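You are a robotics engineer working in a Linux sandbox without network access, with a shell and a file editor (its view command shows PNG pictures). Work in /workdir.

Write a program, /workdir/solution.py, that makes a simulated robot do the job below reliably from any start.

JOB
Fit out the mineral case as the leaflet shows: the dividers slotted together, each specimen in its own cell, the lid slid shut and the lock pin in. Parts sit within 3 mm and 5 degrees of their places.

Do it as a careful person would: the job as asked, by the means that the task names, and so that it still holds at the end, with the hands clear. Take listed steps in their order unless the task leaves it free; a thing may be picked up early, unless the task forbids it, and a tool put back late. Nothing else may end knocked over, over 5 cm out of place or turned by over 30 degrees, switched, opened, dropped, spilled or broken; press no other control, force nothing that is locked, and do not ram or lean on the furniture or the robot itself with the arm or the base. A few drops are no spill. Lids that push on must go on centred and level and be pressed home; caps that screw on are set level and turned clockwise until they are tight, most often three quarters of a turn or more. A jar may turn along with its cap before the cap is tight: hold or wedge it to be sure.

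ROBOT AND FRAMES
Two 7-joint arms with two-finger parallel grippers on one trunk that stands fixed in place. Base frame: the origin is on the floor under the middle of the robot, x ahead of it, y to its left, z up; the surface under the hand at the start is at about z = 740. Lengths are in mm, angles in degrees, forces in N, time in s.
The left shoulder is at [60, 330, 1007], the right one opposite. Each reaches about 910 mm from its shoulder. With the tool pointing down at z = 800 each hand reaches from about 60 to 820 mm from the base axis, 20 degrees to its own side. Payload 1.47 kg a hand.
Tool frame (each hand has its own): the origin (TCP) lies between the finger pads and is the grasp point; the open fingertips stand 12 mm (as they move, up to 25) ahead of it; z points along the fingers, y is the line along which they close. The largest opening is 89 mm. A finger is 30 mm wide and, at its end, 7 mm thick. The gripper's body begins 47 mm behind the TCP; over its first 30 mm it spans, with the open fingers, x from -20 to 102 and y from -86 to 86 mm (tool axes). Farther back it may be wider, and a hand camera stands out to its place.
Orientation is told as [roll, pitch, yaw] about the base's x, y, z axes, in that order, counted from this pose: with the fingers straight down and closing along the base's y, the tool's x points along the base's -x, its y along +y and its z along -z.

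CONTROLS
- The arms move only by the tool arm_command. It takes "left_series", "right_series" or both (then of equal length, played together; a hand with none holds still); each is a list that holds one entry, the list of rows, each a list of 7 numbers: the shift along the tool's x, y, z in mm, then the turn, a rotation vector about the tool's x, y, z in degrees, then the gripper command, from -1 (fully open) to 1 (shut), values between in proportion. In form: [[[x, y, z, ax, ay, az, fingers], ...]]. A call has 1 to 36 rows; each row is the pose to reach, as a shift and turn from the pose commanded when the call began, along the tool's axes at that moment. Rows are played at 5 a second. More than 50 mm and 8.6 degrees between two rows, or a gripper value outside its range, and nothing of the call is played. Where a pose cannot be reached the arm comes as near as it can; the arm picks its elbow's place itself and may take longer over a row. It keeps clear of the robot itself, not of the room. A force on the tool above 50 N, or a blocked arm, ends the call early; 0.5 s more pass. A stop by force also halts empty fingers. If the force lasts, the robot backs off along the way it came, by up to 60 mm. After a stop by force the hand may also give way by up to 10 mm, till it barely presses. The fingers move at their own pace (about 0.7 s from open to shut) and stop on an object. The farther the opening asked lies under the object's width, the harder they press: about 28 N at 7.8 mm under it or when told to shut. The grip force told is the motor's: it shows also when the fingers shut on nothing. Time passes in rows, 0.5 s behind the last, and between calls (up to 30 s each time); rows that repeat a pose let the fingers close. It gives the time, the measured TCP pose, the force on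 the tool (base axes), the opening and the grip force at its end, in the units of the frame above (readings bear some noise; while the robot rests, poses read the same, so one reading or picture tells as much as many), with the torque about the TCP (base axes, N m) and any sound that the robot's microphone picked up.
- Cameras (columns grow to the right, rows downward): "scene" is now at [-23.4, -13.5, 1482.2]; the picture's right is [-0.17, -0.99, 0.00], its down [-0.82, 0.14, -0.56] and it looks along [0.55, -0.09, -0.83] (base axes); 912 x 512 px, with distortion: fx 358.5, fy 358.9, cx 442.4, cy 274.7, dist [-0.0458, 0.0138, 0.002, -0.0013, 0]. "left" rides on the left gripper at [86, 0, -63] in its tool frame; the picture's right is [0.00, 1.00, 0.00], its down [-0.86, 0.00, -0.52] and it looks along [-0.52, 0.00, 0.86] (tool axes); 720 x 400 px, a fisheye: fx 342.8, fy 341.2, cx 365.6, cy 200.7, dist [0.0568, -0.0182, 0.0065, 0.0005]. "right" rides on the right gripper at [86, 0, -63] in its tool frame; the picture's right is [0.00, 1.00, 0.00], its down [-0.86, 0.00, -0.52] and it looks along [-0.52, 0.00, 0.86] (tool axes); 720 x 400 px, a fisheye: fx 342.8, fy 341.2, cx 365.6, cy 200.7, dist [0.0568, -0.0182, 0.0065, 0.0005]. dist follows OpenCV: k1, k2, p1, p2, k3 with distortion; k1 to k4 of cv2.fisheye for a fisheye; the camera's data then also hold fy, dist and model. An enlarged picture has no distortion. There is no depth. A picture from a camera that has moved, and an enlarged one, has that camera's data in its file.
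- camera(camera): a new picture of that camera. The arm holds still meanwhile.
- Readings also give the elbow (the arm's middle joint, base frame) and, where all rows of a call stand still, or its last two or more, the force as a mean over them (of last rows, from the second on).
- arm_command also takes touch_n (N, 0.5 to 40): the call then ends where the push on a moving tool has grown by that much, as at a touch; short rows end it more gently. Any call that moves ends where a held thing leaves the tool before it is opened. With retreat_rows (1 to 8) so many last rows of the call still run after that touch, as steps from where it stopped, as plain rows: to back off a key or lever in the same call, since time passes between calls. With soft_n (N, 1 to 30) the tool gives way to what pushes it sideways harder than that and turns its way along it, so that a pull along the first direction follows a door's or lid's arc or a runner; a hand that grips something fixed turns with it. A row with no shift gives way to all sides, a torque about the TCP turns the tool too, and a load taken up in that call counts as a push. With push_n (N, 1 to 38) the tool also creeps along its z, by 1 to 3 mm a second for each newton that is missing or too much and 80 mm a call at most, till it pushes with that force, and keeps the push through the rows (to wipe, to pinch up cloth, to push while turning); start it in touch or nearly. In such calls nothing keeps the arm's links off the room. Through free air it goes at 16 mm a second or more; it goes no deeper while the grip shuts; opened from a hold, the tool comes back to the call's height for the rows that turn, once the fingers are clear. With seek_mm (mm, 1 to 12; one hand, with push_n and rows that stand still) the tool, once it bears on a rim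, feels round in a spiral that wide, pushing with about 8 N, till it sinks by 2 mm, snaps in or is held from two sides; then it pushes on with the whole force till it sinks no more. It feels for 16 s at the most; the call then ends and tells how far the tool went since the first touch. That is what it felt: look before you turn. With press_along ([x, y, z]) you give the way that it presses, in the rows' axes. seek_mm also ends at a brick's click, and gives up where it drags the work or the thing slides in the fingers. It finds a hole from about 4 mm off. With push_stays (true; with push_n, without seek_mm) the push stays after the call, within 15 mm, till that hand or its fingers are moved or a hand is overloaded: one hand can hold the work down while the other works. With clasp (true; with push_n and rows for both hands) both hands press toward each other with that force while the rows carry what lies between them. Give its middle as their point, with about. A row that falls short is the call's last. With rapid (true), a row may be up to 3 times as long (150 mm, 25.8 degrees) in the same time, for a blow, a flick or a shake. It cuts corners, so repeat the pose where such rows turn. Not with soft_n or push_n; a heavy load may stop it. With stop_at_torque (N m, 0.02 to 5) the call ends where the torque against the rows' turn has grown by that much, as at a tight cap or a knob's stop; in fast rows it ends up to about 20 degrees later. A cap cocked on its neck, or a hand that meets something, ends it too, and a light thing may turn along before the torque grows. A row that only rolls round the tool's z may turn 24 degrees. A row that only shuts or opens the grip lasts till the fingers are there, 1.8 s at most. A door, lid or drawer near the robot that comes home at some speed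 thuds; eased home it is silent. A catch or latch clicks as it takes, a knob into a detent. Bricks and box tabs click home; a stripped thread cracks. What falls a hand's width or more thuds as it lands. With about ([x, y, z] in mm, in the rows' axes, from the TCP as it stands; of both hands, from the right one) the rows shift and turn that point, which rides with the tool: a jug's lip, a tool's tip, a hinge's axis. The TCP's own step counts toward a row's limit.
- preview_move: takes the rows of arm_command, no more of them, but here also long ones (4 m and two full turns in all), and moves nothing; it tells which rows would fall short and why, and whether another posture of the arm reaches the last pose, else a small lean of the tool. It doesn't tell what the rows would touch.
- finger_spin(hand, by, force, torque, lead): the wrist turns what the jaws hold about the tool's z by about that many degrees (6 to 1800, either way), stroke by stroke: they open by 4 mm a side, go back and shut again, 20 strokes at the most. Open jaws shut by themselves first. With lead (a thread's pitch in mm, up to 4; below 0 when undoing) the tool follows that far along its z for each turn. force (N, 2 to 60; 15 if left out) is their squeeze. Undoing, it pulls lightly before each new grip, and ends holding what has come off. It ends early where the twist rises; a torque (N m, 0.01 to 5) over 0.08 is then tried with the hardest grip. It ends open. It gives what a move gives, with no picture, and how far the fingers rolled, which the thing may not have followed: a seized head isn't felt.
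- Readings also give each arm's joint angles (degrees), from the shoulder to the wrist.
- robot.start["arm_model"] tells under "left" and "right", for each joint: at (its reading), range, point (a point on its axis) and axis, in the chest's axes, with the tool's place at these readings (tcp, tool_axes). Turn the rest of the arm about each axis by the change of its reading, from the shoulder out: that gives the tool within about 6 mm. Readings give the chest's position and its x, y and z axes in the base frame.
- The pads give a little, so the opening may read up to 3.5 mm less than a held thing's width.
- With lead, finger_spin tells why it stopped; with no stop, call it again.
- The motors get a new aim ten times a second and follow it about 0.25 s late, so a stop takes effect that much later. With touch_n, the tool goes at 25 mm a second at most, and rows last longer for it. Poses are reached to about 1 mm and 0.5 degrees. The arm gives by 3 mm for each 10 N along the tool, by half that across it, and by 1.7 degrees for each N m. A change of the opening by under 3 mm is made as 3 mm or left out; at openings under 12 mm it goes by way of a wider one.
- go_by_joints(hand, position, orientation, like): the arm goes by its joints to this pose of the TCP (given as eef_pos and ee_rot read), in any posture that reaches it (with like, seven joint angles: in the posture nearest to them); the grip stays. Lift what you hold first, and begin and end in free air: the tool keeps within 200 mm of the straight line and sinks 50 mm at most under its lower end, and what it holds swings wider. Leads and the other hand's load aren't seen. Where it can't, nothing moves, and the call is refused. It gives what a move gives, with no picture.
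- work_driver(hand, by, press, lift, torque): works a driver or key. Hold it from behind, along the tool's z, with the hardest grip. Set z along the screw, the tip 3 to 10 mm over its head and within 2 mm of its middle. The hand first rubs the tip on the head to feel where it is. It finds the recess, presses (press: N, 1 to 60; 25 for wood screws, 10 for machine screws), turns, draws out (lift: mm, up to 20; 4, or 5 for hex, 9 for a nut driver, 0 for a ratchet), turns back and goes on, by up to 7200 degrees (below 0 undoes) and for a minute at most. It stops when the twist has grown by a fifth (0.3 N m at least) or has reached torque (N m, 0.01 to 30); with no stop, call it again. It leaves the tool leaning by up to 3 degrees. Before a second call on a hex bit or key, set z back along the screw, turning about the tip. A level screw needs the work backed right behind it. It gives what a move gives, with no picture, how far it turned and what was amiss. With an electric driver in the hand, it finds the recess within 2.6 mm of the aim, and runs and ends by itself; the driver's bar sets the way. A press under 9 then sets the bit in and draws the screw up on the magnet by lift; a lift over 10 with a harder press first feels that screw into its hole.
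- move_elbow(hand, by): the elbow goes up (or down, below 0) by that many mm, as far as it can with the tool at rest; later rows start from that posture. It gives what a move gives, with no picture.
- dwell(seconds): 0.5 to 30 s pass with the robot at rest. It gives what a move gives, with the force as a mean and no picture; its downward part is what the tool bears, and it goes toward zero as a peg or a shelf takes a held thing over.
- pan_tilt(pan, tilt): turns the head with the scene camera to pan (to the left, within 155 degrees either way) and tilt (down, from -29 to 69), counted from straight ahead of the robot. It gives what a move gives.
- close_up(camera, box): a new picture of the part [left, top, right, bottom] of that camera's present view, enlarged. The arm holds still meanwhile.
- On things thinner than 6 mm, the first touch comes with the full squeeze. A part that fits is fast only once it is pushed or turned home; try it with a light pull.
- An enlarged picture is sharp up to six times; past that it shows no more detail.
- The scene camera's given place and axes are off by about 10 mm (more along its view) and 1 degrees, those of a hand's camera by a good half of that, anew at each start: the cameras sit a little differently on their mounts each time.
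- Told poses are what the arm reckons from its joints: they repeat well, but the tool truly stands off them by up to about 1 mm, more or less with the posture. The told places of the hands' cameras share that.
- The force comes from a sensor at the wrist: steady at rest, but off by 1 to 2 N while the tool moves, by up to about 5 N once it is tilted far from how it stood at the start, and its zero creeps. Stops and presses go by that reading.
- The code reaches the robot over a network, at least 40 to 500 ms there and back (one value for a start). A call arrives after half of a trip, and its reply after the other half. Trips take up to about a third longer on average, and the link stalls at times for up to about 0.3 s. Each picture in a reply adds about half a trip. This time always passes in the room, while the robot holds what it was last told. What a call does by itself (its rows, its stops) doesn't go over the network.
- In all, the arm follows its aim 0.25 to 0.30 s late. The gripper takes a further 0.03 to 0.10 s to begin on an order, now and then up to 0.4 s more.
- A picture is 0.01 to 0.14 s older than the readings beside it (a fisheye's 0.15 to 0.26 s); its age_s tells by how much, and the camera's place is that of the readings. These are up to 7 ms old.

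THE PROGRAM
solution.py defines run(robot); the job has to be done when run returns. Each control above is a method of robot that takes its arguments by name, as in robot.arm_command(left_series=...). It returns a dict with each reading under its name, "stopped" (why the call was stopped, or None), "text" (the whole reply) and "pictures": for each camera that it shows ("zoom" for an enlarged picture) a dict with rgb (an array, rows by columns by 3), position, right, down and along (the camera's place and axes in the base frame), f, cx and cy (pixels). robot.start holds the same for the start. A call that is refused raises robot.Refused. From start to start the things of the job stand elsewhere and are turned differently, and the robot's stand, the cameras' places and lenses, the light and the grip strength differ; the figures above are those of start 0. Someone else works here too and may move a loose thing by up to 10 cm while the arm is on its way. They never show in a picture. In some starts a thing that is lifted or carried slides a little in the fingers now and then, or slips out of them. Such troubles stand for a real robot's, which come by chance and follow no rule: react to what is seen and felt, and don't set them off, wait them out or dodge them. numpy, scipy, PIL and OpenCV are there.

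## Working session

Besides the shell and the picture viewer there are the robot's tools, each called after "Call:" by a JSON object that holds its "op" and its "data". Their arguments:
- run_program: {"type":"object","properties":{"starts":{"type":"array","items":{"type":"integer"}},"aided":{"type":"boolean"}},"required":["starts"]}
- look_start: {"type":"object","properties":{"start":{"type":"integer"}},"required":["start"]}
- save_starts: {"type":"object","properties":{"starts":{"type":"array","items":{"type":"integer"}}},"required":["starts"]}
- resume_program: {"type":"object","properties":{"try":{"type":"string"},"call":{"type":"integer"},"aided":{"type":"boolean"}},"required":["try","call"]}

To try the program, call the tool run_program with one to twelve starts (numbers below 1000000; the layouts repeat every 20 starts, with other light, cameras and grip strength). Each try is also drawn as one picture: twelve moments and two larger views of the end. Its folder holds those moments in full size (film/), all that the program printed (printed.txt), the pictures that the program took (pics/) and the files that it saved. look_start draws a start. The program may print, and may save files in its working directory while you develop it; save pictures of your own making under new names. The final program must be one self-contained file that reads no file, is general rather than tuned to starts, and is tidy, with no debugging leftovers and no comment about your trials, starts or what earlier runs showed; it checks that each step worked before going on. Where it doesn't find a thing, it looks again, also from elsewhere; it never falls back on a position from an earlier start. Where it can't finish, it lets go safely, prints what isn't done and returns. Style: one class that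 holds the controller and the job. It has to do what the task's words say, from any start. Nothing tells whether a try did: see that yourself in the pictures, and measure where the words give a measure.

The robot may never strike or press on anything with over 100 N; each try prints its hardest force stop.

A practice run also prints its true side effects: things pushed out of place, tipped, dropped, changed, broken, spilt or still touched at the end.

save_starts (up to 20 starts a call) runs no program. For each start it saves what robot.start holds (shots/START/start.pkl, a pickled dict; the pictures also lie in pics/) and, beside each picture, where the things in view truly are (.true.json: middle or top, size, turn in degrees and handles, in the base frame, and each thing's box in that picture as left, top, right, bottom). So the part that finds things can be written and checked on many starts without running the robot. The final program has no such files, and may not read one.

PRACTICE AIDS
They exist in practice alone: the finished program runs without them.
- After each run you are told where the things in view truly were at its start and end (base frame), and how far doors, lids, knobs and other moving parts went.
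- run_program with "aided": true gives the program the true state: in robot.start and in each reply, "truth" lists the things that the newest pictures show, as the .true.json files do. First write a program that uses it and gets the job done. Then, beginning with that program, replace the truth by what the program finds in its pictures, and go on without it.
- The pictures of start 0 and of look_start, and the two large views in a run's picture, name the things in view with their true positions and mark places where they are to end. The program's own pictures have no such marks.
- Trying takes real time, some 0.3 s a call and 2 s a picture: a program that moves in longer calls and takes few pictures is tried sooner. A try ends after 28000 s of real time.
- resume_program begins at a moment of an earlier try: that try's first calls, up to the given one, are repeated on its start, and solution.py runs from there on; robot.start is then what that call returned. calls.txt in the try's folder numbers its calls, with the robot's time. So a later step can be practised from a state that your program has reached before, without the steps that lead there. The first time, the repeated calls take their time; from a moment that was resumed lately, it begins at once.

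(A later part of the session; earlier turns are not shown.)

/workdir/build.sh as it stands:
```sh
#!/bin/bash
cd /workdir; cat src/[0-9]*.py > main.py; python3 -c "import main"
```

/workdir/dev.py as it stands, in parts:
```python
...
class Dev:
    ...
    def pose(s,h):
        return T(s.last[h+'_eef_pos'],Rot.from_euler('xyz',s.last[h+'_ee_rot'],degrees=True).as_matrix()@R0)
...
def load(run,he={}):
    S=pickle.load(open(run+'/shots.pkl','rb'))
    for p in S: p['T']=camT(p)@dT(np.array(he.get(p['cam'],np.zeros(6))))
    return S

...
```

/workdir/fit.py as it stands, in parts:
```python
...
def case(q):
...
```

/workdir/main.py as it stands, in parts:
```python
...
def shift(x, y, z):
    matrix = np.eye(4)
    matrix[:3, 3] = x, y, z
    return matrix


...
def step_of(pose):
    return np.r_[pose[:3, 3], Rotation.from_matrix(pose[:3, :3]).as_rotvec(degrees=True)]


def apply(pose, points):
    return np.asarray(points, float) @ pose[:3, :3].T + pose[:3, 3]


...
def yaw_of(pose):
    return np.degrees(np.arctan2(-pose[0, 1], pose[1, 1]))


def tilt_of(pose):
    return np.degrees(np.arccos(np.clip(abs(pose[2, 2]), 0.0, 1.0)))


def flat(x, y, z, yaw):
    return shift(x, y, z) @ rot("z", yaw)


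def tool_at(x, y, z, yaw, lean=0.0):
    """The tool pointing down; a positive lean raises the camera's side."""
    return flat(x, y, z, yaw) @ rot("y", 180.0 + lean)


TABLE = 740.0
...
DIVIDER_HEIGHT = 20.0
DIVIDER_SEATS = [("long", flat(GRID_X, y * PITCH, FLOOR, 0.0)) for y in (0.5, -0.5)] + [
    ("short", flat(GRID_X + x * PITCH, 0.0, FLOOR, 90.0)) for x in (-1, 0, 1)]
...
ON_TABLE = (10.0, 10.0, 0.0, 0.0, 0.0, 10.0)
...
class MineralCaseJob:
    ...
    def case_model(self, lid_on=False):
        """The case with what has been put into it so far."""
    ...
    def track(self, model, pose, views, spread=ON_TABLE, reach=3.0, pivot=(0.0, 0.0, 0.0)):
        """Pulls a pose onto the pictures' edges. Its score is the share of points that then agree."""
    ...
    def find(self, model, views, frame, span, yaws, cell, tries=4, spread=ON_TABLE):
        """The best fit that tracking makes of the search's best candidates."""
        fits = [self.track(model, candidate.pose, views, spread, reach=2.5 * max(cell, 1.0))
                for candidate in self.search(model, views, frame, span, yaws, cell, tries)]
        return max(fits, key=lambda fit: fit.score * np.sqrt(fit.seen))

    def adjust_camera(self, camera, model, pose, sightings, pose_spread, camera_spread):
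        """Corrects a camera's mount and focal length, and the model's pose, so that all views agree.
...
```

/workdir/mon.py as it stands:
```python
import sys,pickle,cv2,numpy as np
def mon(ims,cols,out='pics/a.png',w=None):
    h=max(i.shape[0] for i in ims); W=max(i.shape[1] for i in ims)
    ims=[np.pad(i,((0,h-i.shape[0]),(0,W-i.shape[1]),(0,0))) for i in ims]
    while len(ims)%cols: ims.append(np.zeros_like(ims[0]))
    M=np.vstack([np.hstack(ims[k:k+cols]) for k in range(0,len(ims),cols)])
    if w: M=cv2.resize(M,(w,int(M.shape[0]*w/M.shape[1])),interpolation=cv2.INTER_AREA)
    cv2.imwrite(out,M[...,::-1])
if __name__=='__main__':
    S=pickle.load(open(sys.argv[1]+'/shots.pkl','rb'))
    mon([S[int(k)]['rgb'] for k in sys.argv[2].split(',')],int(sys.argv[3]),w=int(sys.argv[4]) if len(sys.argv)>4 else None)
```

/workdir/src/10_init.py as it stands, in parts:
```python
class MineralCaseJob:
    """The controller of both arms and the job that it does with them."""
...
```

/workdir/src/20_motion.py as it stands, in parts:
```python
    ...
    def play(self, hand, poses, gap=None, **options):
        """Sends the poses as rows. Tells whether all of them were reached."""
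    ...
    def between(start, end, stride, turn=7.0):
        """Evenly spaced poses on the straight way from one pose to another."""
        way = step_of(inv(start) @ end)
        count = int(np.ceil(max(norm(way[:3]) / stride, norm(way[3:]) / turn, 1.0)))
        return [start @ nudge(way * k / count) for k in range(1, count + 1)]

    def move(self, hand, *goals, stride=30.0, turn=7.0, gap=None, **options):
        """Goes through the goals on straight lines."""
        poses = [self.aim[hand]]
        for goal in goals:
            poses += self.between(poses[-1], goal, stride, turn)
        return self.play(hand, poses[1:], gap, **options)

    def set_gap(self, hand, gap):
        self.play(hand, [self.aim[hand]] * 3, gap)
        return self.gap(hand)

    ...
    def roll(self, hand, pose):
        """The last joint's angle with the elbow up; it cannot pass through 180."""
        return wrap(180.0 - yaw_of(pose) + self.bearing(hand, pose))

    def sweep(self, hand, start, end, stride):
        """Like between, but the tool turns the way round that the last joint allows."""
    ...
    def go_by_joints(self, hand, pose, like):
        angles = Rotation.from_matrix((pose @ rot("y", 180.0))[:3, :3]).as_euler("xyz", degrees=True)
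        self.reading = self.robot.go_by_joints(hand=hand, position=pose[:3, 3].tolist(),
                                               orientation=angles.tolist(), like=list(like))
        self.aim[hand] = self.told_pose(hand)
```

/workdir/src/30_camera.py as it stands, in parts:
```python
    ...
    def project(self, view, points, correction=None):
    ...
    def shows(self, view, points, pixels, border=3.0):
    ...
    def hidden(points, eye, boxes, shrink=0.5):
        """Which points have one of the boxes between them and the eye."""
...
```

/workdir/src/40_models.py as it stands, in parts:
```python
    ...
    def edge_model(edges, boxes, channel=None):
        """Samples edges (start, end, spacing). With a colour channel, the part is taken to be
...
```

```bash
cd /workdir && ls runs/006_start5/pics | head -8; cat runs/006_start5/pics/$(ls runs/006_start5/pics | grep json | sed -n 12p); du -sh runs; df -h . | tail -1; head -c 2500 runs/006_start5/printed.txt; python3 - <<'EOF'
import pickle
s=pickle.load(open('shots/5/start.pkl','rb'))
print(s.keys()); print(s['arm_model']['right']); print(s['text'][:1500])
EOF
```

```text
000_left.json
000_left.png
000_right.json
000_right.png
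000_scene.json
000_scene.png
004_scene.json
004_scene.png
{"position": [430.1, 216.9, 1093.7], "right": [1.0, 0.0014, 0.0012], "down": [0.0007, -0.852, 0.5234], "along": [0.0017, -0.5234, -0.852], "f": 342.8, "cx": 365.6, "cy": 200.7, "fy": 341.2, "dist": [0.0568, -0.0182, 0.0065, 0.0005], "model": "fisheye", "age_s": 0.214}342M	runs
/dev/vda        252G  1.8G   80G   3% /
 3.8 [199.5, 640.4, 1049.4] [0.1, -0.1, -120.0] F [-0.3, -0.1, 0.1] T [0.01, -0.03, 0.0] gap 88.7 0.1 q [-66.4, -27.0, 0.4, 129.0, 0.3, 78.1, -6.0] None []
 7.9 [199.7, -639.7, 1050.2] [-0.2, 0.1, 119.8] F [0.0, 0.0, 0.2] T [0.01, 0.0, 0.0] gap 88.7 0.0 q [-66.2, -27.2, 0.3, 129.1, 0.3, 78.1, -5.8] None []
 82.4 [398.6, -99.6, 1149.5] [-0.4, -54.6, -179.9] F [0.0, 0.1, -0.3] T [0.0, 0.04, 0.04] gap 25.7 0.1 q [-11.2, 47.0, 68.7, 52.3, 5.2, 138.3, 65.2] None []
 85.0 [398.5, -99.6, 1149.5] [-0.4, -54.6, -179.9] F [0.1, 0.1, -0.2] T [-0.01, 0.04, 0.04] gap 25.7 0.0 q [-11.2, 47.0, 68.7, 52.3, 5.2, 138.3, 65.2] None []
[[-4.78221818e-04 -8.55033520e-01 -5.18572512e-01  8.65349803e+01]
 [ 9.99999870e-01 -5.00708602e-04 -9.66096659e-05 -3.62150099e-01]
 [-1.77049215e-04 -5.18572491e-01  8.55033649e-01 -6.28994914e+01]
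 [ 0.00000000e+00  0.00000000e+00  0.00000000e+00  1.00000000e+00]]
 90.3 [400.6, -100.3, 1149.6] [0.3, 0.2, 90.2] F [0.1, 0.0, -0.2] T [0.01, 0.0, -0.01] gap 25.7 0.1 q [-48.8, -30.3, 58.9, 96.7, 25.8, 99.5, 100.4] None []
 92.9 [400.6, -100.3, 1149.6] [0.3, 0.2, 90.2] F [0.2, 0.1, -0.1] T [-0.01, 0.02, -0.01] gap 25.7 0.1 q [-48.8, -30.3, 58.9, 96.7, 25.8, 99.5, 100.4] None []
[[ 1.04409369e-03 -8.56174654e-01 -5.16685467e-01  8.64251439e+01]
 [ 9.99997935e-01 -7.01583163e-06  2.03237439e-03 -1.07026458e+00]
 [-1.74369242e-03 -5.16686522e-01  8.56172879e-01 -6.28051673e+01]
 [ 0.00000000e+00  0.00000000e+00  0.00000000e+00  1.00000000e+00]]
 98.2 [399.4, -99.5, 1150.5] [0.2, -54.9, 179.9] F [0.0, 0.3, -0.1] T [-0.03, 0.01, 0.07] gap 3.7 0.1 q [-10.4, 48.5, 70.4, 50.7, 4.1, 139.3, 66.9] None []
 100.8 [399.3, -99.5, 1150.5] [0.2, -54.9, 179.9] F [0.0, 0.0, -0.1] T [0.01, 0.01, 0.03] gap 3.7 0.0 q [-10.4, 48.5, 70.4, 50.7, 4.1, 139.3, 66.9] None []
[[-1.63618159e-04 -8.55098015e-01 -5.18466351e-01  8.64401198e+01]
 [ 9.99999947e-01  6.86880550e-06 -3.26909648e-04 -7.57168092e-01]
 [ 2.83101036e-04 -5.18466377e-01  8.55097969e-01 -6.28215121e+01]
 [ 0.00000000e+00  0.00000000e+00  0.00000000e+00  1.00000000e+00]]
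dict_keys(['stopped', 'text', 'clock', 'left_eef_pos', 'left_ee_rot', 'left_force', 'left_torque', 'left_finger_gap', 'left_gripper_force', 'left_joint angles', 'left_elbow', 'right_eef_pos', 'right_ee_rot', 'right_force', 'right_torque', 'right_finger_gap', 'right_gripper_force', 'right_joint angles', 'right_elbow', 'chest position', 'chest axes', 'head pan, tilt', 'pictures', 'arm_model'])
{'at': [81.9, -26.44, -50.49, 124.82, -20.99, 73.83, -139.34], 'range': [[-175.0, 175.0], [-116.0, 118.0], [-175.0, 175.0], [-3.0, 181.0], [-175.0, 175.0], [-95.0, 178.0], [-175.0, 175.0]], 'point': [[60.0, -330.0, 0.0], [60.0, -330.0, 0.0], [41.6, -459.2, 262.3], [85.9, -435.3, 277.2], [368.9, -229.0, 251.3], [368.9, -229.0, 251.3], [426.6, -179.5, 154.2]], 'axis': [[0.0, 0.0, 1.0], [-0.99, 0.141, 0.0], [-0.0628, -0.4409, 0.8954], [-0.5324, 0.7736, 0.3436], [0.7288, 0.6254, -0.2787], [-0.6513, 0.7588, -0.0005], [0.0001, -0.0005, -1.0]], 'slides': [False, False, False, False, False, False, False], 'tcp': [426.6, -179.6, 4.4], 'tool_axes': [[-1.0, 0.0003, -0.0001], [0.0003, 1.0, -0.0005], [0.0001, -0.0005, -1.0]]}
clock: 0.0
left_eef_pos: [447.9, 117.7, 1016.5]
left_ee_rot: [0.0, 0.0, 0.1]
left_force: [0.0, 0.0, 0.0]
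left_torque: [0.0, 0.0, 0.0]
left_finger_gap: 88.7
left_gripper_force: 0.1
left_joint angles: [40.8, -6.9, -11.5, 116.2, -1.4, 70.6, -150.1]
left_elbow: [79.1, 327.9, 1304.2]
right_eef_pos: [426.7, -179.4, 1011.4]
right_ee_rot: [0.0, 0.0, 0.0]
right_force: [0.0, 0.0, 0.0]
right_torque: [0.0, 0.0, 0.0]
right_finger_gap: 88.7
right_gripper_force: 0.1
right_joint angles: [81.9, -26.4, -50.5, 124.8, -21.0, 73.8, -139.3]
right_elbow: [86.0, -434.9, 1284.0]
chest position: [0.2, 0.0, 1007.0]
chest axes: [[1.0, 0.0004, 0.0], [-0.0004, 1.0, 0.0], [0.0, 0.0, 1.0]]
head pan, tilt: [-11.1, 55.2]
```

```bash
cd /workdir && cat >> src/20_motion.py <<'EOF'
    def travel(self, hand, goal, height, gap=None, stride=45.0):
        """Goes up to that height of the TCP if it is lower, across, and down to the goal."""
        start = self.aim[hand]
        up, over = (shift(0, 0, max(0.0, height - pose[2, 3])) @ pose for pose in (start, goal))
        poses = self.between(start, up, 25.0) if up[2, 3] > start[2, 3] + 1.0 else []
        poses += self.sweep(hand, up, over, stride)
        if over[2, 3] > goal[2, 3] + 1.0:
            poses += self.between(over, goal, 25.0)
        return self.play(hand, poses, gap)

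    def feel(self, hand, goal, force, stride=2.5):
        """Goes slowly toward the goal till it touches. Returns how far from it the tool stands."""
        self.move(hand, goal, stride=stride, touch_n=force)
        return norm(goal[:3, 3] - self.aim[hand][:3, 3])

EOF
./build.sh
cat > lab.py <<'EOF'
import sys,time,pickle,traceback; sys.path.insert(0,'/workdir')
import main
from main import *
np.set_printoptions(suppress=True,precision=2,linewidth=200)
def ps(P): return '(%.1f %.1f %.1f | yaw %.2f tilt %.1f)'%(*P[:3,3],yaw_of(P),tilt_of(P))
class Tap:
    def __init__(s,robot): s.r=robot; s.n=0; s.f=open('log.txt','w',buffering=1); s.start=robot.start; s.Refused=robot.Refused; s.truth=robot.start.get('truth')
    def __getattr__(s,name):
        def call(**kw):
            s.n+=1; arg={k:(len(v[0]) if k.endswith('series') else (np.round(v,1).tolist() if isinstance(v,(list,float)) else v)) for k,v in kw.items()}
            try: r=getattr(s.r,name)(**kw)
            except s.Refused as e: s.f.write(f'#{s.n} {name} {arg} REFUSED {e}\n'); raise
            s.truth=r.get('truth',s.truth)
            h=kw.get('hand') or ('left' if 'left_series' in kw else 'right')
            if name in('camera','close_up'): s.f.write(f'#{s.n} {name} {kw["camera"]}\n')
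            elif h+'_eef_pos' in r:
                ex=[x for x in r['text'].split('\n') if not x.startswith(('left_','right_','chest','head','clock','right joints','left joints'))]
                s.f.write(f"#{s.n} t{r['clock']} {name} {arg} -> {r[h+'_eef_pos']} {r[h+'_ee_rot']} F{r[h+'_force']} T{r[h+'_torque']} gap {r[h+'_finger_gap']} gf {r[h+'_gripper_force']} q{np.round(r[h+'_joint angles']).astype(int).tolist()} {r['stopped'] or ''} {ex or ''}\n")
            else: s.f.write(f"#{s.n} {name} {r['text'][:400]}\n")
            return r
        return call
class Lab(MineralCaseJob):
    def __init__(s,robot):
        super().__init__(Tap(robot))
    def log(s,*a): s.robot.f.write('   '+' '.join(ps(x) if getattr(x,'shape',0)==(4,4) else str(x) for x in a)+'\n')
    def view_of(s,camera,picture):
        v=super().view_of(camera,picture); v.n=s.robot.n; return v
    def look(s,*a,**k):
        v=super().look(*a,**k)
        d={k:x for k,x in vars(v).items() if k not in('rgb','tone')}; d['jpg']=cv2.imencode('.jpg',v.rgb.astype(np.uint8)[...,::-1],[1,97,cv2.IMWRITE_JPEG_SAMPLING_FACTOR,cv2.IMWRITE_JPEG_SAMPLING_FACTOR_444])[1]
        d['state']={k:getattr(s,k) for k in('correction','case','seated','filled')}
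        with open('views.pkl','ab') as f: pickle.dump(d,f)
        return v
    def true(s,name):
        return [a for a in s.robot.truth if name in a['name']]
def load_views(run):
    V={}
    with open(run+'/views.pkl','rb') as f:
        while True:
            try: d=pickle.load(f)
            except EOFError: break
            v=SimpleNamespace(**d); v.rgb=cv2.imdecode(v.jpg,1)[...,::-1].astype(np.float32); v.tone=cv2.GaussianBlur(np.sqrt(v.rgb+4.0),(0,0),0.9); V[v.n]=v
    return V
EOF
cat > e1.py <<'EOF'
from lab import *
def setup(J):
    J.go_by_joints('left',tool_at(200,640,1050,240),[-66,-27,0,129,0,78,-6])
    J.go_by_joints('right',tool_at(400,-330,1000,180),[0,-26.6,0,136.8,0,69.8,0])
    J.look('scene')
    c=J.true('case')[0]; P=flat(*c['centre'][:2],TABLE,c['yaw']); m=J.case_model(); sg=[]
    for dx,dy,z,yaw in ((0,-60,940,180),(0,60,940,180),(0,0,900,100),(0,0,900,260),(-40,0,860,180)):
        J.travel('right',tool_at(P[0,3]+dx,P[1,3]+dy,z,yaw),860)
        v=J.look('right',apply(P,m.points)); f=J.find(m,[v],P,35,np.arange(-4,4.1,1),1.5,4,(10,10,10,1,1,10)); sg.append((v,f.pose)); J.log(f.pose,f.score)
    J.case=J.adjust_camera('right',m,P,sg,(30,30,0,0,0,5),(6,6,6,1,1,1,1)); J.log(J.case,J.correction['right'])
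def divider(J,k,start):
    h='right'; kind,seat=DIVIDER_SEATS[k]; m=J.models[kind]
    off=7 if kind=='short' else 0
    def grasp(P): return P@tool_at(-off,0,DIVIDER_HEIGHT+11,0)
    J.travel(h,shift(0,0,110)@grasp(start)@shift(30,0,0),860,gap=18)
    v=J.look(h,apply(start,m.points)); f=J.find(m,[v],start,8,[-1,0,1],1.0); J.log('rack',start,f.pose,f.score,f.seen)
    G=grasp(f.pose); J.move(h,shift(0,0,20)@G); J.log('left',J.feel(h,G,5)); J.set_gap(h,0)
    held=inv(J.aim[h])@f.pose
    J.move(h,shift(0,0,25)@G,stride=6)
    goal=J.case@seat@inv(held)
    J.travel(h,shift(0,0,52)@goal,840,stride=30)
    v=J.look(h,apply(J.aim[h],[(88,0,11),(-50,0,11),(20,70,40),(20,-70,40)]),0)
    f=J.track(m,v.tool@held,[v],(3,3,3,0.5,3,3),2.5,(0,0,20)); J.log('in hand',step_of(inv(v.tool@held)@f.pose),f.score,f.seen)
    c=J.track(J.case_model(),J.case,[v],ON_TABLE,2.0); J.log('case',step_of(inv(J.case)@c.pose),c.score,c.seen)
    J.case=c.pose; held=inv(v.tool)@f.pose; goal=J.case@seat@inv(held)
    J.move(h,shift(0,0,49)@goal); J.look(h,apply(J.aim[h],[(88,0,11),(-50,0,11),(20,70,40),(20,-70,40)]),0)
    J.feel(h,shift(0,0,-3)@goal,6); J.log('down',step_of(inv(goal)@J.aim[h]))
    J.look(h,apply(J.aim[h],[(88,0,11),(-50,0,11),(20,70,40),(20,-70,40)]),0)
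    J.set_gap(h,14); J.move(h,shift(0,0,100)@goal@shift(30,0,0),stride=20) if 0 else J.move(h,shift(0,0,100)@goal,stride=20)
    J.seated.append(k)
    v=J.look(h,apply(J.case,J.case_model().points)); f=J.track(m,J.case@seat,[v],(3,3,3,0.5,3,3),2.5,(0,0,20)); J.log('seated',step_of(inv(J.case@seat)@f.pose),f.score,f.seen)
def run(robot):
    J=Lab(robot); setup(J)
    D=[flat(*a['centre'][:2],TABLE+7,a['yaw']) for a in sorted(J.robot.start['truth'],key=lambda a:-a['centre'][0]) if 'divider' in a['name']]
    for k,P in enumerate(D): divider(J,k,P)
EOF
cat > solution.py <<'EOF'
import sys; sys.path.insert(0,'/workdir')
from e1 import run
EOF
python3 -c "
import json;print([a['name'] for a in json.load(open('shots/5/pics/000_scene.true.json'))] if isinstance(json.load(open('shots/5/pics/000_scene.true.json')),list) else json.load(open('shots/5/pics/000_scene.true.json')).keys())"
```

```text
dict_keys(['time_s', 'things'])
```

Call:
{"op": "run_program", "data": {"starts": [5], "aided": true}}

```text
start 5: the program ran to its end; ended at 160 s after 88 calls; force stops 0; side effects: none; picture: runs/007_start5/film.png
truly, at the start (base frame, mm): mineral case middle [495.0, -158.0, 765.0], turned -90.0 degrees; short divider middle [340.0, -445.0, 757.0], turned -90.0 degrees; short divider middle [370.0, -445.0, 757.0], turned -90.0 degrees; short divider middle [400.0, -445.0, 757.0], turned -90.0 degrees; long divider middle [430.0, -445.0, 757.0], turned -90.0 degrees; long divider middle [460.0, -445.0, 757.0], turned -90.0 degrees; pyrite specimen middle [460.0, 305.0, 755.0], turned -23.0 degrees; malachite specimen middle [637.0, 327.0, 755.0], turned 160.0 degrees; quartz specimen middle [585.0, 217.0, 755.0], turned -55.0 degrees; garnet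 specimen middle [339.0, -52.0, 753.0], turned -101.0 degrees; lapis specimen middle [504.0, 65.0, 754.0], turned -87.0 degrees; calcite specimen middle [582.0, 128.0, 753.0], turned -125.0 degrees; obsidian specimen middle [363.0, 296.0, 755.0], turned 169.0 degrees; sulphur specimen middle [343.0, 95.0, 755.0], turned -174.0 degrees; amethyst specimen middle [470.0, 224.0, 755.0], turned -56.0 degrees; galena specimen middle [632.0, -140.0, 754.0], turned 172.0 degrees
truly, at the end (base frame, mm): mineral case middle [495.0, -158.0, 765.0], turned -90.0 degrees; short divider middle [499.0, -209.0, 795.0], turned 0.0 degrees; short divider middle [499.0, -162.0, 789.0], turned -2.0 degrees; short divider middle [497.0, -99.0, 789.0], turned -1.0 degrees; long divider middle [468.0, -157.0, 774.0], turned -91.0 degrees; long divider middle [523.0, -158.0, 774.0], turned -91.0 degrees; pyrite specimen middle [460.0, 305.0, 755.0], turned -23.0 degrees; malachite specimen middle [637.0, 327.0, 755.0], turned 160.0 degrees; quartz specimen middle [585.0, 217.0, 755.0], turned -55.0 degrees; garnet specimen middle [339.0, -52.0, 753.0], turned -101.0 degrees; lapis specimen middle [504.0, 65.0, 754.0], turned -87.0 degrees; calcite specimen middle [582.0, 128.0, 753.0], turned -125.0 degrees; obsidian specimen middle [363.0, 296.0, 755.0], turned 169.0 degrees; sulphur specimen middle [343.0, 95.0, 755.0], turned -174.0 degrees; amethyst specimen middle [470.0, 224.0, 755.0], turned -56.0 degrees; galena specimen middle [632.0, -140.0, 754.0], turned 172.0 degrees
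```

```bash
cd /workdir && cut -c1-260 runs/007_start5/log.txt | head -70
```

```text
#1 t3.8 go_by_joints {'hand': 'left', 'position': [200.0, 640.0, 1050.0], 'orientation': [0.0, -0.0, -120.0], 'like': [-66, -27, 0, 129, 0, 78, -6]} -> [199.6, 640.5, 1049.6] [0.1, -0.1, -120.2] F[-0.2, -0.2, -0.1] T[0.01, -0.02, -0.01] gap 88.7 gf 0.1 q[-66, 
#2 t7.7 go_by_joints {'hand': 'right', 'position': [400.0, -330.0, 1000.0], 'orientation': [0.0, -0.0, 180.0], 'like': [0.0, -26.6, 0.0, 136.8, 0.0, 69.8, 0.0]} -> [400.1, -329.9, 999.9] [-0.1, 0.0, 179.9] F[0.1, 0.1, 0.2] T[-0.01, 0.02, 0.0] gap 88.7 gf 0.0 q
#3 camera scene
#4 t10.1 arm_command {'right_series': 4} -> [495.1, -217.7, 940.3] [0.0, -0.1, -180.0] F[0.1, -0.1, 0.5] T[0.0, 0.0, 0.0] gap 88.7 gf 0.1 q[5, -2, 9, 124, 0, 58, 14]  
#5 close_up right
   (499.3 -160.8 742.6 | yaw -90.01 tilt 0.5) 0.9151943462897526
#6 t12.8 arm_command {'right_series': 3} -> [494.0, -99.1, 939.6] [0.1, 0.0, 180.0] F[-0.1, -0.1, 0.3] T[0.02, -0.02, 0.01] gap 88.7 gf 0.0 q[13, 6, 16, 115, -2, 60, 30]  
#7 close_up right
   (499.1 -160.1 741.5 | yaw -89.92 tilt 0.3) 0.8268551236749117
#8 t16.9 arm_command {'right_series': 11} -> [495.3, -159.2, 899.9] [-0.1, 0.0, 100.1] F[0.0, 0.4, -0.2] T[-0.06, 0.0, 0.0] gap 88.7 gf 0.2 q[12, 4, 9, 124, -1, 52, 102]  
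#9 close_up right
   (493.2 -163.3 741.8 | yaw -89.92 tilt 0.3) 0.9302788844621513
#10 t22.9 arm_command {'right_series': 20} -> [493.6, -157.8, 900.5] [0.1, -0.1, -100.1] F[0.4, 0.0, -0.2] T[0.0, 0.05, 0.0] gap 88.7 gf 0.0 q[7, 4, 15, 124, -1, 52, -57]  
#11 close_up right
   (497.8 -154.4 742.0 | yaw -90.01 tilt 0.6) 0.9291497975708503
#12 t27.0 arm_command {'right_series': 10} -> [456.3, -158.1, 860.0] [0.0, 0.0, 179.9] F[0.1, 0.2, -0.3] T[-0.03, 0.02, 0.0] gap 88.7 gf 0.0 q[10, 2, 13, 134, -1, 44, 24]  
#13 close_up right
   (499.2 -161.5 742.1 | yaw -89.92 tilt 0.4) 0.8724202626641651
   (494.6 -158.6 740.0 | yaw -89.88 tilt 0.0) [-4.47  2.2   4.28 -0.15  0.48  0.18 -0.19]
#14 t31.4 arm_command {'right_series': 12} -> [459.2, -416.4, 888.0] [0.2, 0.2, -90.1] F[0.0, -0.2, -0.1] T[0.01, 0.0, 0.0] gap 17.7 gf 0.2 q[-3, -6, -10, 137, -1, 48, -102]  
#15 close_up right
   rack (460.0 -445.0 747.0 | yaw -90.00 tilt 0.0) (459.8 -444.6 747.0 | yaw -89.90 tilt 0.0) 1.0 158
#16 t33.9 arm_command {'right_series': 4} -> [460.9, -444.5, 797.9] [0.1, 0.2, -90.2] F[-0.1, 0.1, 0.4] T[-0.02, -0.02, 0.01] gap 17.7 gf 0.1 q[-5, 8, -11, 140, 3, 33, -108]  
#17 t36.4 arm_command {'right_series': 8, 'touch_n': 5} -> [461.1, -444.6, 777.8] [0.1, 0.2, -89.8] F[0.0, 0.1, 0.0] T[-0.02, -0.01, 0.0] gap 17.7 gf 0.1 q[-5, 11, -10, 140, 4, 29, -110]  
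   left 5.684341886080802e-14
#18 t38.4 arm_command {'right_series': 3} -> [461.2, -444.6, 778.1] [0.1, 0.2, -89.7] F[0.0, 0.1, 0.1] T[0.0, -0.02, 0.0] gap 4.0 gf 25.8 q[-5, 11, -10, 140, 4, 29, -110]  
#19 t40.3 arm_command {'right_series': 5} -> [461.3, -444.7, 803.6] [0.1, 0.2, -89.7] F[0.3, -0.1, -0.3] T[0.01, 0.03, 0.0] gap 4.0 gf 25.9 q[-5, 7, -11, 140, 3, 34, -108]  
#20 t43.9 arm_command {'right_series': 13} -> [522.3, -155.1, 830.2] [0.1, 0.2, -89.7] F[0.2, 0.1, 0.0] T[-0.02, 0.02, 0.01] gap 4.0 gf 26.0 q[15, 15, 6, 122, -2, 43, -68]  
#21 close_up right
   in hand [-3.92  0.43  2.55  0.01  5.25  0.64] 0.9454545454545454 55
   case [-0.49  0.2   0.    0.    0.    0.01] 0.961038961038961 154
#22 t45.7 arm_command {'right_series': 1} -> [522.8, -156.2, 825.4] [0.3, -5.2, -90.5] F[0.3, 0.1, 0.0] T[-0.02, 0.04, -0.01] gap 4.0 gf 26.4 q[18, 17, 4, 120, -9, 45, -61]  
#23 close_up right
#24 t50.4 arm_command {'right_series': 22, 'touch_n': 6} -> [522.6, -156.4, 795.1] [0.3, -5.4, -90.6] F[0.4, -0.2, 0.1] T[0.05, 0.02, -0.02] gap 4.0 gf 26.1 q[19, 21, 4, 121, -10, 41, -60] stopped in row 16 (right hand): the force on the tool changed by as muc
   down [ -2.36   1.25 -19.28  -0.28  -0.15   0.08]
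#25 close_up right
#26 t52.8 arm_command {'right_series': 3} -> [522.8, -156.4, 795.1] [-0.2, -5.3, -90.5] F[0.3, 0.0, -0.2] T[0.0, 0.03, 0.0] gap 13.9 gf 0.0 q[18, 21, 4, 120, -10, 42, -60]  
#27 t54.8 arm_command {'right_series': 5} -> [522.9, -156.4, 875.6] [-0.2, -5.3, -90.6] F[0.1, 0.2, -0.7] T[-0.03, 0.0, 0.0] gap 13.9 gf 0.0 q[18, 12, 5, 117, -7, 53, -62]  
#28 close_up right
   seated [ 5.71  0.45 17.37  0.03 -9.19 -0.63] 0.9810126582278481 158
#29 t57.8 arm_command {'right_series': 7} -> [429.3, -416.0, 886.4] [0.1, 0.5, -90.2] F[-0.1, 0.4, 0.0] T[-0.06, -0.01, 0.0] gap 18.0 gf 0.1 q[0, -11, -13, 143, -3, 48, -101]  
#30 close_up right
   rack (430.0 -445.0 747.0 | yaw -90.00 tilt 0.0) (430.2 -444.5 747.0 | yaw -89.84 tilt 0.0) 0.9810126582278481 158
#31 t60.2 arm_command {'right_series': 4} -> [430.8, -445.5, 797.7] [0.1, -0.1, -89.7] F[0.3, 0.0, 0.2] T[0.0, 0.03, 0.01] gap 18.0 gf 0.0 q[-2, 3, -16, 146, 2, 31, -109]  
#32 t63.0 arm_command {'right_series': 9, 'touch_n': 5} -> [431.5, -445.2, 778.4] [0.2, -0.1, -89.6] F[0.5, -0.2, -0.3] T[0.02, 0.07, 0.0] gap 18.0 gf 0.0 q[-2, 7, -15, 146, 4, 28, -110]  
   left 1.1368683772161603e-13
#33 t64.7 arm_command {'right_series': 3} -> [431.5, -445.3, 778.3] [0.2, -0.1, -89.7] F[0.4, -0.2, 0.2] T[0.04, 0.06, 0.0] gap 4.0 gf 26.1 q[-2, 7, -15, 146, 4, 28, -110]  
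#34 t66.7 arm_command {'right_series': 5} -> [430.9, -445.2, 803.8] [0.2, -0.1, -89.7] F[0.2, -0.4, -0.5] T[0.06, 0.02, -0.01] gap 4.0 gf 26.1 q[-2, 2, -15, 146, 1, 32, -108]  
#35 t70.2 arm_command {'right_series': 13} -> [468.4, -155.0, 830.2] [0.0, 0.0, -89.9] F[0.4, -0.1, -0.2] T[0.01, 0.06, 0.0] gap 4.0 gf 26.0 q[17, 7, 6, 133, -1, 40, -66]  
#36 close_up right
   in hand [-4.56  0.35  2.52  0.02  5.15  0.54] 1.0 56
   case [ 0.58 -0.24  0.    0.    0.    0.03] 0.815 200
#37 t72.1 arm_command {'right_series': 1} -> [469.1, -158.1, 825.5] [0.3, -5.0, -90.5] F[0.3, 0.1, 0.0] T[0.0, 0.04, -0.01] gap 4.0 gf 25.8 q[19, 9, 5, 131, -8, 42, -59]  
#38 close_up right
#39 t76.7 arm_command {'right_series': 22, 'touch_n': 6} -> [467.9, -157.5, 795.4] [0.2, -5.2, -90.5] F[-0.3, 0.0, 0.9] T[0.12, 0.03, 0.04] gap 4.0 gf 27.0 q[20, 13, 5, 132, -10, 37, -57] stopped in row 15 (right hand): the force on the tool changed by as much
   down [ -2.06   0.7  -19.52  -0.18  -0.05   0.12]
#40 close_up right
#41 t79.3 arm_command {'right_series': 3} -> [468.2, -157.4, 795.4] [0.3, -5.2, -90.5] F[0.2, -0.1, 0.0] T[0.02, 0.03, 0.0] gap 13.9 gf 0.0 q[20, 13, 5, 132, -10, 37, -57]  
#42 t81.3 arm_command {'right_series': 5} -> [468.2, -157.7, 875.7] [-0.1, -5.1, -90.5] F[0.1, 0.0, -0.2] T[-0.01, 0.02, -0.01] gap 13.9 gf 0.1 q[19, 4, 6, 128, -6, 50, -60]  
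#43 close_up right
   seated [ 5.03  0.43 17.61  0.03 -9.11 -0.54] 0.9620253164556962 158
#44 t84.9 arm_command {'right_series': 6} -> [402.1, -408.3, 887.1] [0.3, 0.1, -90.0] F[0.1, 0.2, 0.0] T[-0.03, 0.02, 0.0] gap 18.0 gf 0.0 q[2, -17, -15, 148, -6, 48, -98]  
#45 close_up right
   rack (400.0 -445.0 747.0 | yaw -90.00 tilt 0.0) (400.3 -445.0 747.0 | yaw -89.75 tilt 0.0) 1.0 124
#46 t87.4 arm_command {'right_series': 4} -> [400.6, -438.3, 797.7] [-0.1, 0.2, -90.0] F[0.3, 0.0, 0.1] T[0.0, 0.04, 0.0] gap 18.0 gf 0.0 q[2, -2, -20, 152, -1, 30, -107]  
#47 t90.8 arm_command {'right_series': 8, 'touch_n': 5} -> [401.1, -439.2, 778.2] [-0.1, 0.2, -90.0] F[0.3, -0.1, 0.1] T[0.02, 0.03, 0.0] gap 18.0 gf 0.0 q[2, 2, -20, 152, 2, 26, -109]  
   left 0.0
#48 t92.5 arm_command {'right_series': 3} -> [400.9, -439.1, 778.2] [-0.1, 0.1, -89.8] F[0.0, -0.1, -0.1] T[0.02, 0.05, -0.01] gap 4.0 gf 26.0 q[2, 2, -20, 152, 2, 26, -109]  
#49 t94.5 arm_command {'right_series': 5} -> [400.3, -438.9, 803.5] [-0.1, 0.1, -89.8] F[0.4, 0.1, -0.4] T[-0.01, 0.04, -0.01] gap 4.0 gf 25.9 q[2, -3, -20, 152, -2, 32, -107]  
#50 t98.5 arm_command {'right_series': 15} -> [487.2, -101.1, 830.6] [0.1, 0.2, 0.4] F[0.2, 0.0, 0.3] T[0.0, 0.02, 0.0] gap 4.0 gf 25.6 q[25, 14, 3, 124, -1, 42, -152]  
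```

View /workdir/runs/007_start5/film.png

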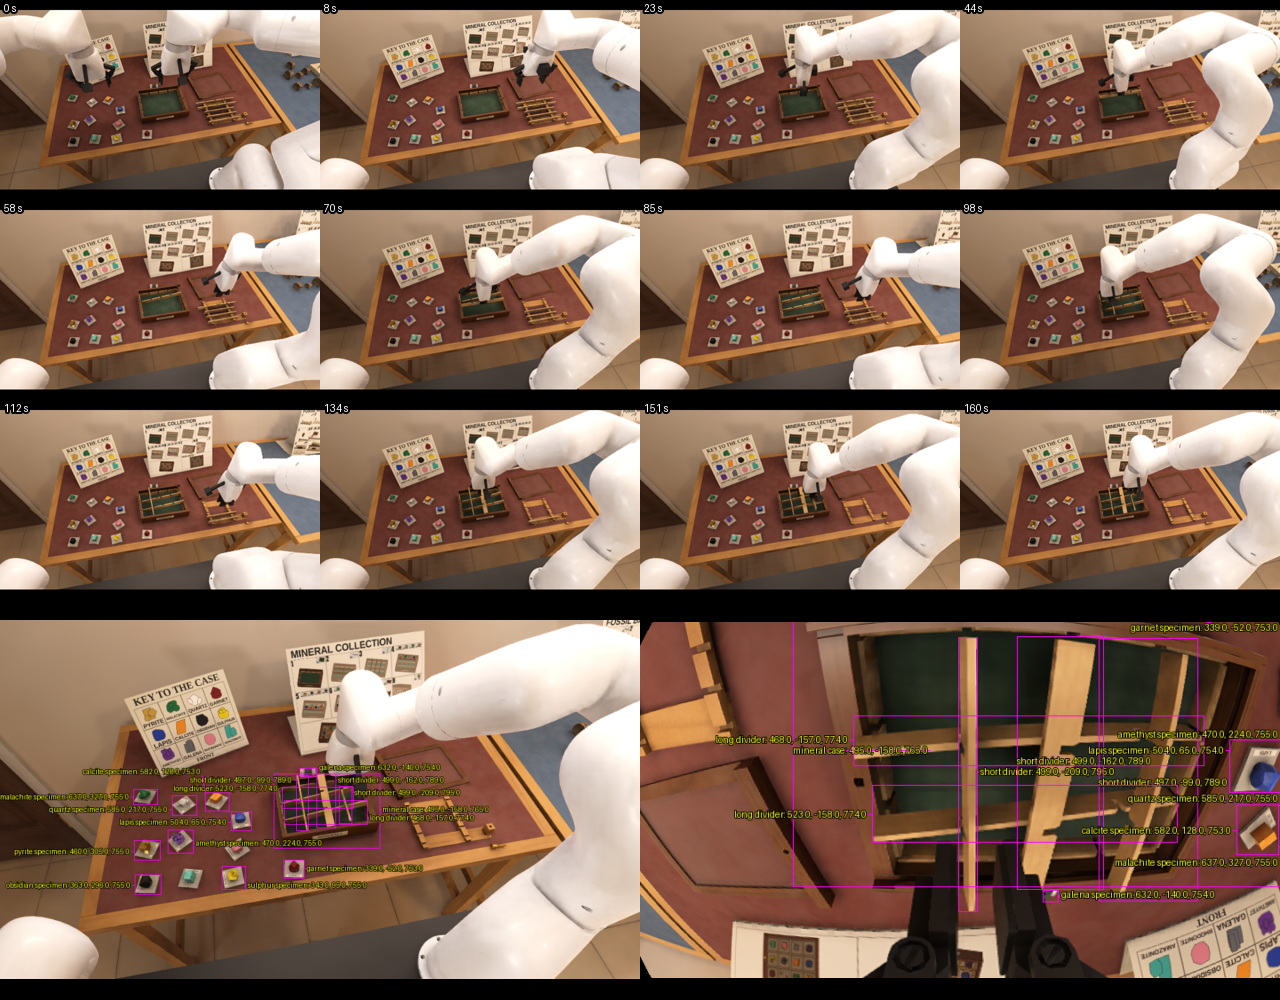

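```bash
cd /workdir && cat > off.py <<'EOF'
from lab import *
from mon import mon
def job_for(start):
    return MineralCaseJob(SimpleNamespace(start=pickle.load(open(f'/workdir/shots/{start%20}/start.pkl','rb'))))
def views_of(J,run):
    V=[]
    for p in pickle.load(open(run+'/shots.pkl','rb')):
        v=J.view_of(p['cam'],p); v.tag=p.get('tag'); v.truth=p.get('truth'); v.obj=p.get('obj'); v.gap=p.get('gap'); V.append(v)
    return V
def replay(run):
    import glob
    run=glob.glob(f'/workdir/runs/{run}')[0]
    J=job_for(int(run.split('start')[-1].split('_')[0])); return J,load_views(run)
def at(J,v):
    for k,x in v.state.items(): setattr(J,k,x)
    return v
def draw(J,v,items,im=None):
    im=v.rgb.astype(np.uint8).copy() if im is None else im
    for m,P in items:
        W=apply(P,m.points);uv=J.project(v,W);ok=J.shows(v,W,uv)&~J.hidden(m.points,apply(inv(P),J.eye(v)[:3,3]),m.boxes)
        for u in uv[ok]: cv2.circle(im,tuple((u*8).round().astype(int).tolist()),9,(0,255,255),-1,cv2.LINE_AA,3)
    return im
EOF
python3 - <<'EOF'
from off import *
J,V=replay('007_start5')
ims=[]
for n,k,off in((21,'long',0),(51,'short',7)):
    v=at(J,V[n]); held=inv(tool_at(-off,0,31,0))
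    ims.append(draw(J,v,[(J.models[k],v.tool@held),(J.case_model(),J.case)])); print(v.rgb.shape,v.focal)
mon(ims,2)
EOF
```

```text
(720, 720, 3) [522.2 522.2]
(720, 720, 3) [522.2 522.2]
```

View /workdir/pics/a.png

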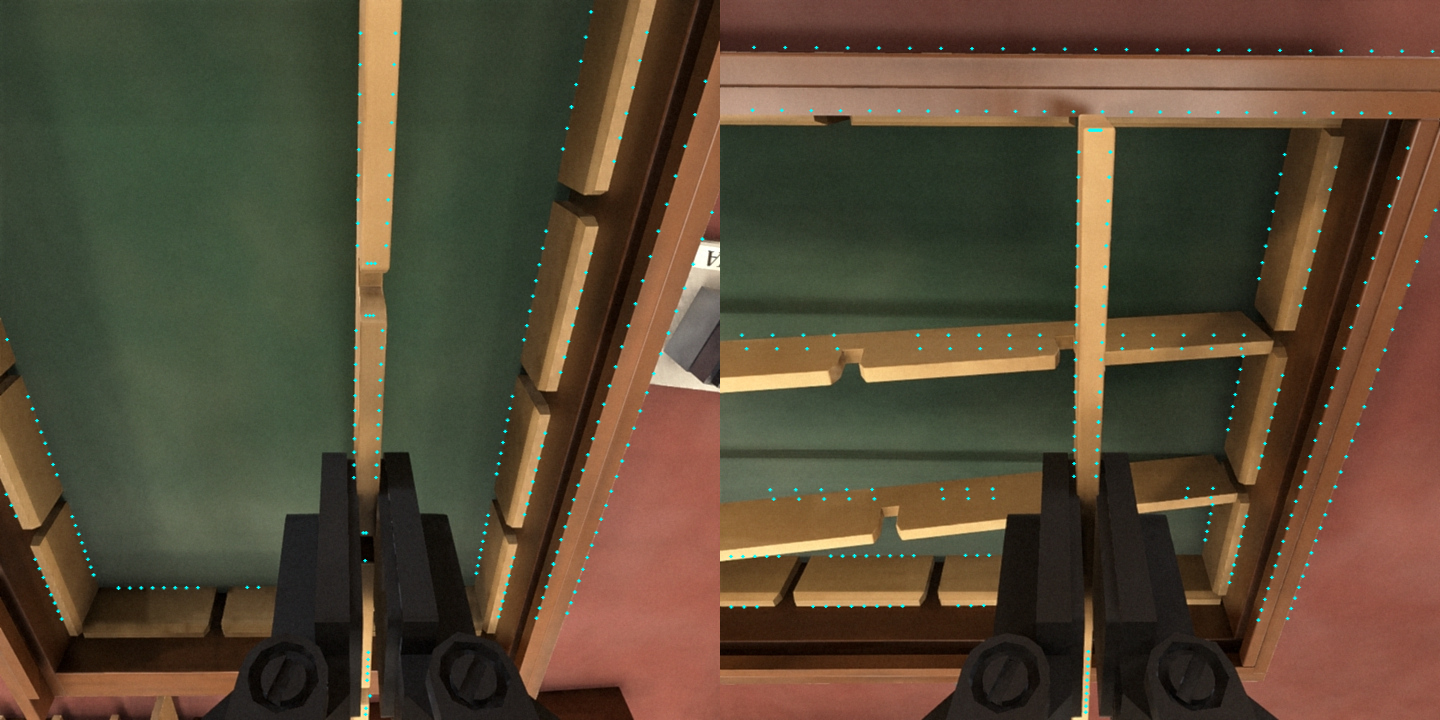

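```bash
cd /workdir
cat > e2.py <<'EOF'
from lab import *
from e1 import setup
def held_box(J,h): return apply(J.aim[h],[(92,0,11),(-50,0,11),(20,70,40),(20,-70,40)])
def divider(J,k,start):
    h='right'; kind,seat=DIVIDER_SEATS[k]; m=J.models[kind]; half=DIVIDER_LENGTH[kind]/2
    grip=tool_at(75-half,0,DIVIDER_HEIGHT+11,0)
    if kind=='short': seat=seat@rot('z',180)
    if abs(J.roll(h,J.case@seat@grip))>100: seat=seat@rot('z',180)
    J.travel(h,shift(0,0,110)@start@grip,860,gap=18)
    v=J.look(h,apply(start,m.points)); f=J.find(m,[v],start,8,[-1,0,1],1.0); J.log('rack',start,f.pose,f.score,f.seen)
    G=f.pose@grip; J.move(h,shift(0,0,20)@G); J.log('left',J.feel(h,G,5,4)); J.set_gap(h,0)
    held=inv(grip)
    J.move(h,shift(0,0,25)@G,stride=6)
    goal=J.case@seat@inv(held)
    J.travel(h,shift(0,0,52)@goal@shift(-6,0,0),840,stride=30)
    v=J.look(h,held_box(J,h),0)
    end=J.edge_model([((-half,1.2,0),(-half,-1.2,0),0.2)],[],1)
    f=J.track(end,v.tool@held,[v],(10,0,0,0,0,0),5); J.log('in hand',step_of(inv(v.tool@held)@f.pose),f.score,f.seen)
    c=J.track(J.case_model(),J.case,[v],ON_TABLE,2.0); J.log('case',step_of(inv(J.case)@c.pose),c.score,c.seen)
    J.case=c.pose; held=inv(v.tool)@f.pose; goal=J.case@seat@inv(held)
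    J.move(h,shift(0,0,48)@goal); J.look(h,held_box(J,h),0)
    J.feel(h,shift(0,0,-4)@goal,6,4); J.log('down',step_of(inv(goal)@J.aim[h]))
    J.look(h,held_box(J,h),0)
    J.set_gap(h,14); J.move(h,shift(0,0,100)@goal,stride=20)
    J.seated.append(k)
    v=J.look(h,apply(J.case,J.case_model().points)); f=J.track(m,J.case@seat,[v],(3,3,3,0.5,3,3),2.5,(0,0,20)); J.log('seated',step_of(inv(J.case@seat)@f.pose),f.score,f.seen)
def run(robot):
    J=Lab(robot); setup(J)
    D=[flat(*a['centre'][:2],TABLE+7,a['yaw']) for a in sorted(J.robot.start['truth'],key=lambda a:-a['centre'][0]) if 'divider' in a['name']]
    for k,P in enumerate(D): divider(J,k,P)
EOF
sed -i 's/e1/e2/' solution.py
```

```text
(no output)
```

Call:
{"op": "run_program", "data": {"starts": [5], "aided": true}}

```text
start 5: the program ran to its end; ended at 166 s after 88 calls; force stops 0; side effects: none; picture: runs/008_start5/film.png
truly, at the start (base frame, mm): mineral case middle [495.0, -158.0, 765.0], turned -90.0 degrees; short divider middle [340.0, -445.0, 757.0], turned -90.0 degrees; short divider middle [370.0, -445.0, 757.0], turned -90.0 degrees; short divider middle [400.0, -445.0, 757.0], turned -90.0 degrees; long divider middle [430.0, -445.0, 757.0], turned -90.0 degrees; long divider middle [460.0, -445.0, 757.0], turned -90.0 degrees; pyrite specimen middle [460.0, 305.0, 755.0], turned -23.0 degrees; malachite specimen middle [637.0, 327.0, 755.0], turned 160.0 degrees; quartz specimen middle [585.0, 217.0, 755.0], turned -55.0 degrees; garnet specimen middle [339.0, -52.0, 753.0], turned -101.0 degrees; lapis specimen middle [504.0, 65.0, 754.0], turned -87.0 degrees; calcite specimen middle [582.0, 128.0, 753.0], turned -125.0 degrees; obsidian specimen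 middle [363.0, 296.0, 755.0], turned 169.0 degrees; sulphur specimen middle [343.0, 95.0, 755.0], turned -174.0 degrees; amethyst specimen middle [470.0, 224.0, 755.0], turned -56.0 degrees; galena specimen middle [632.0, -140.0, 754.0], turned 172.0 degrees
truly, at the end (base frame, mm): mineral case middle [495.0, -158.0, 765.0], turned -90.0 degrees; short divider middle [495.0, -209.0, 757.0], turned -180.0 degrees; short divider middle [495.0, -156.0, 757.0], turned 180.0 degrees; short divider middle [495.0, -101.0, 757.0], turned 180.0 degrees; long divider middle [468.0, -155.0, 757.0], turned -90.0 degrees; long divider middle [522.0, -155.0, 757.0], turned -90.0 degrees; pyrite specimen middle [460.0, 305.0, 755.0], turned -23.0 degrees; malachite specimen middle [637.0, 327.0, 755.0], turned 160.0 degrees; quartz specimen middle [585.0, 217.0, 755.0], turned -55.0 degrees; garnet specimen middle [339.0, -52.0, 753.0], turned -101.0 degrees; lapis specimen middle [504.0, 65.0, 754.0], turned -87.0 degrees; calcite specimen middle [582.0, 128.0, 753.0], turned -125.0 degrees; obsidian specimen middle [363.0, 296.0, 755.0], turned 169.0 degrees; sulphur specimen middle [343.0, 95.0, 755.0], turned -174.0 degrees; amethyst specimen middle [470.0, 224.0, 755.0], turned -56.0 degrees; galena specimen middle [632.0, -140.0, 754.0], turned 172.0 degrees
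```

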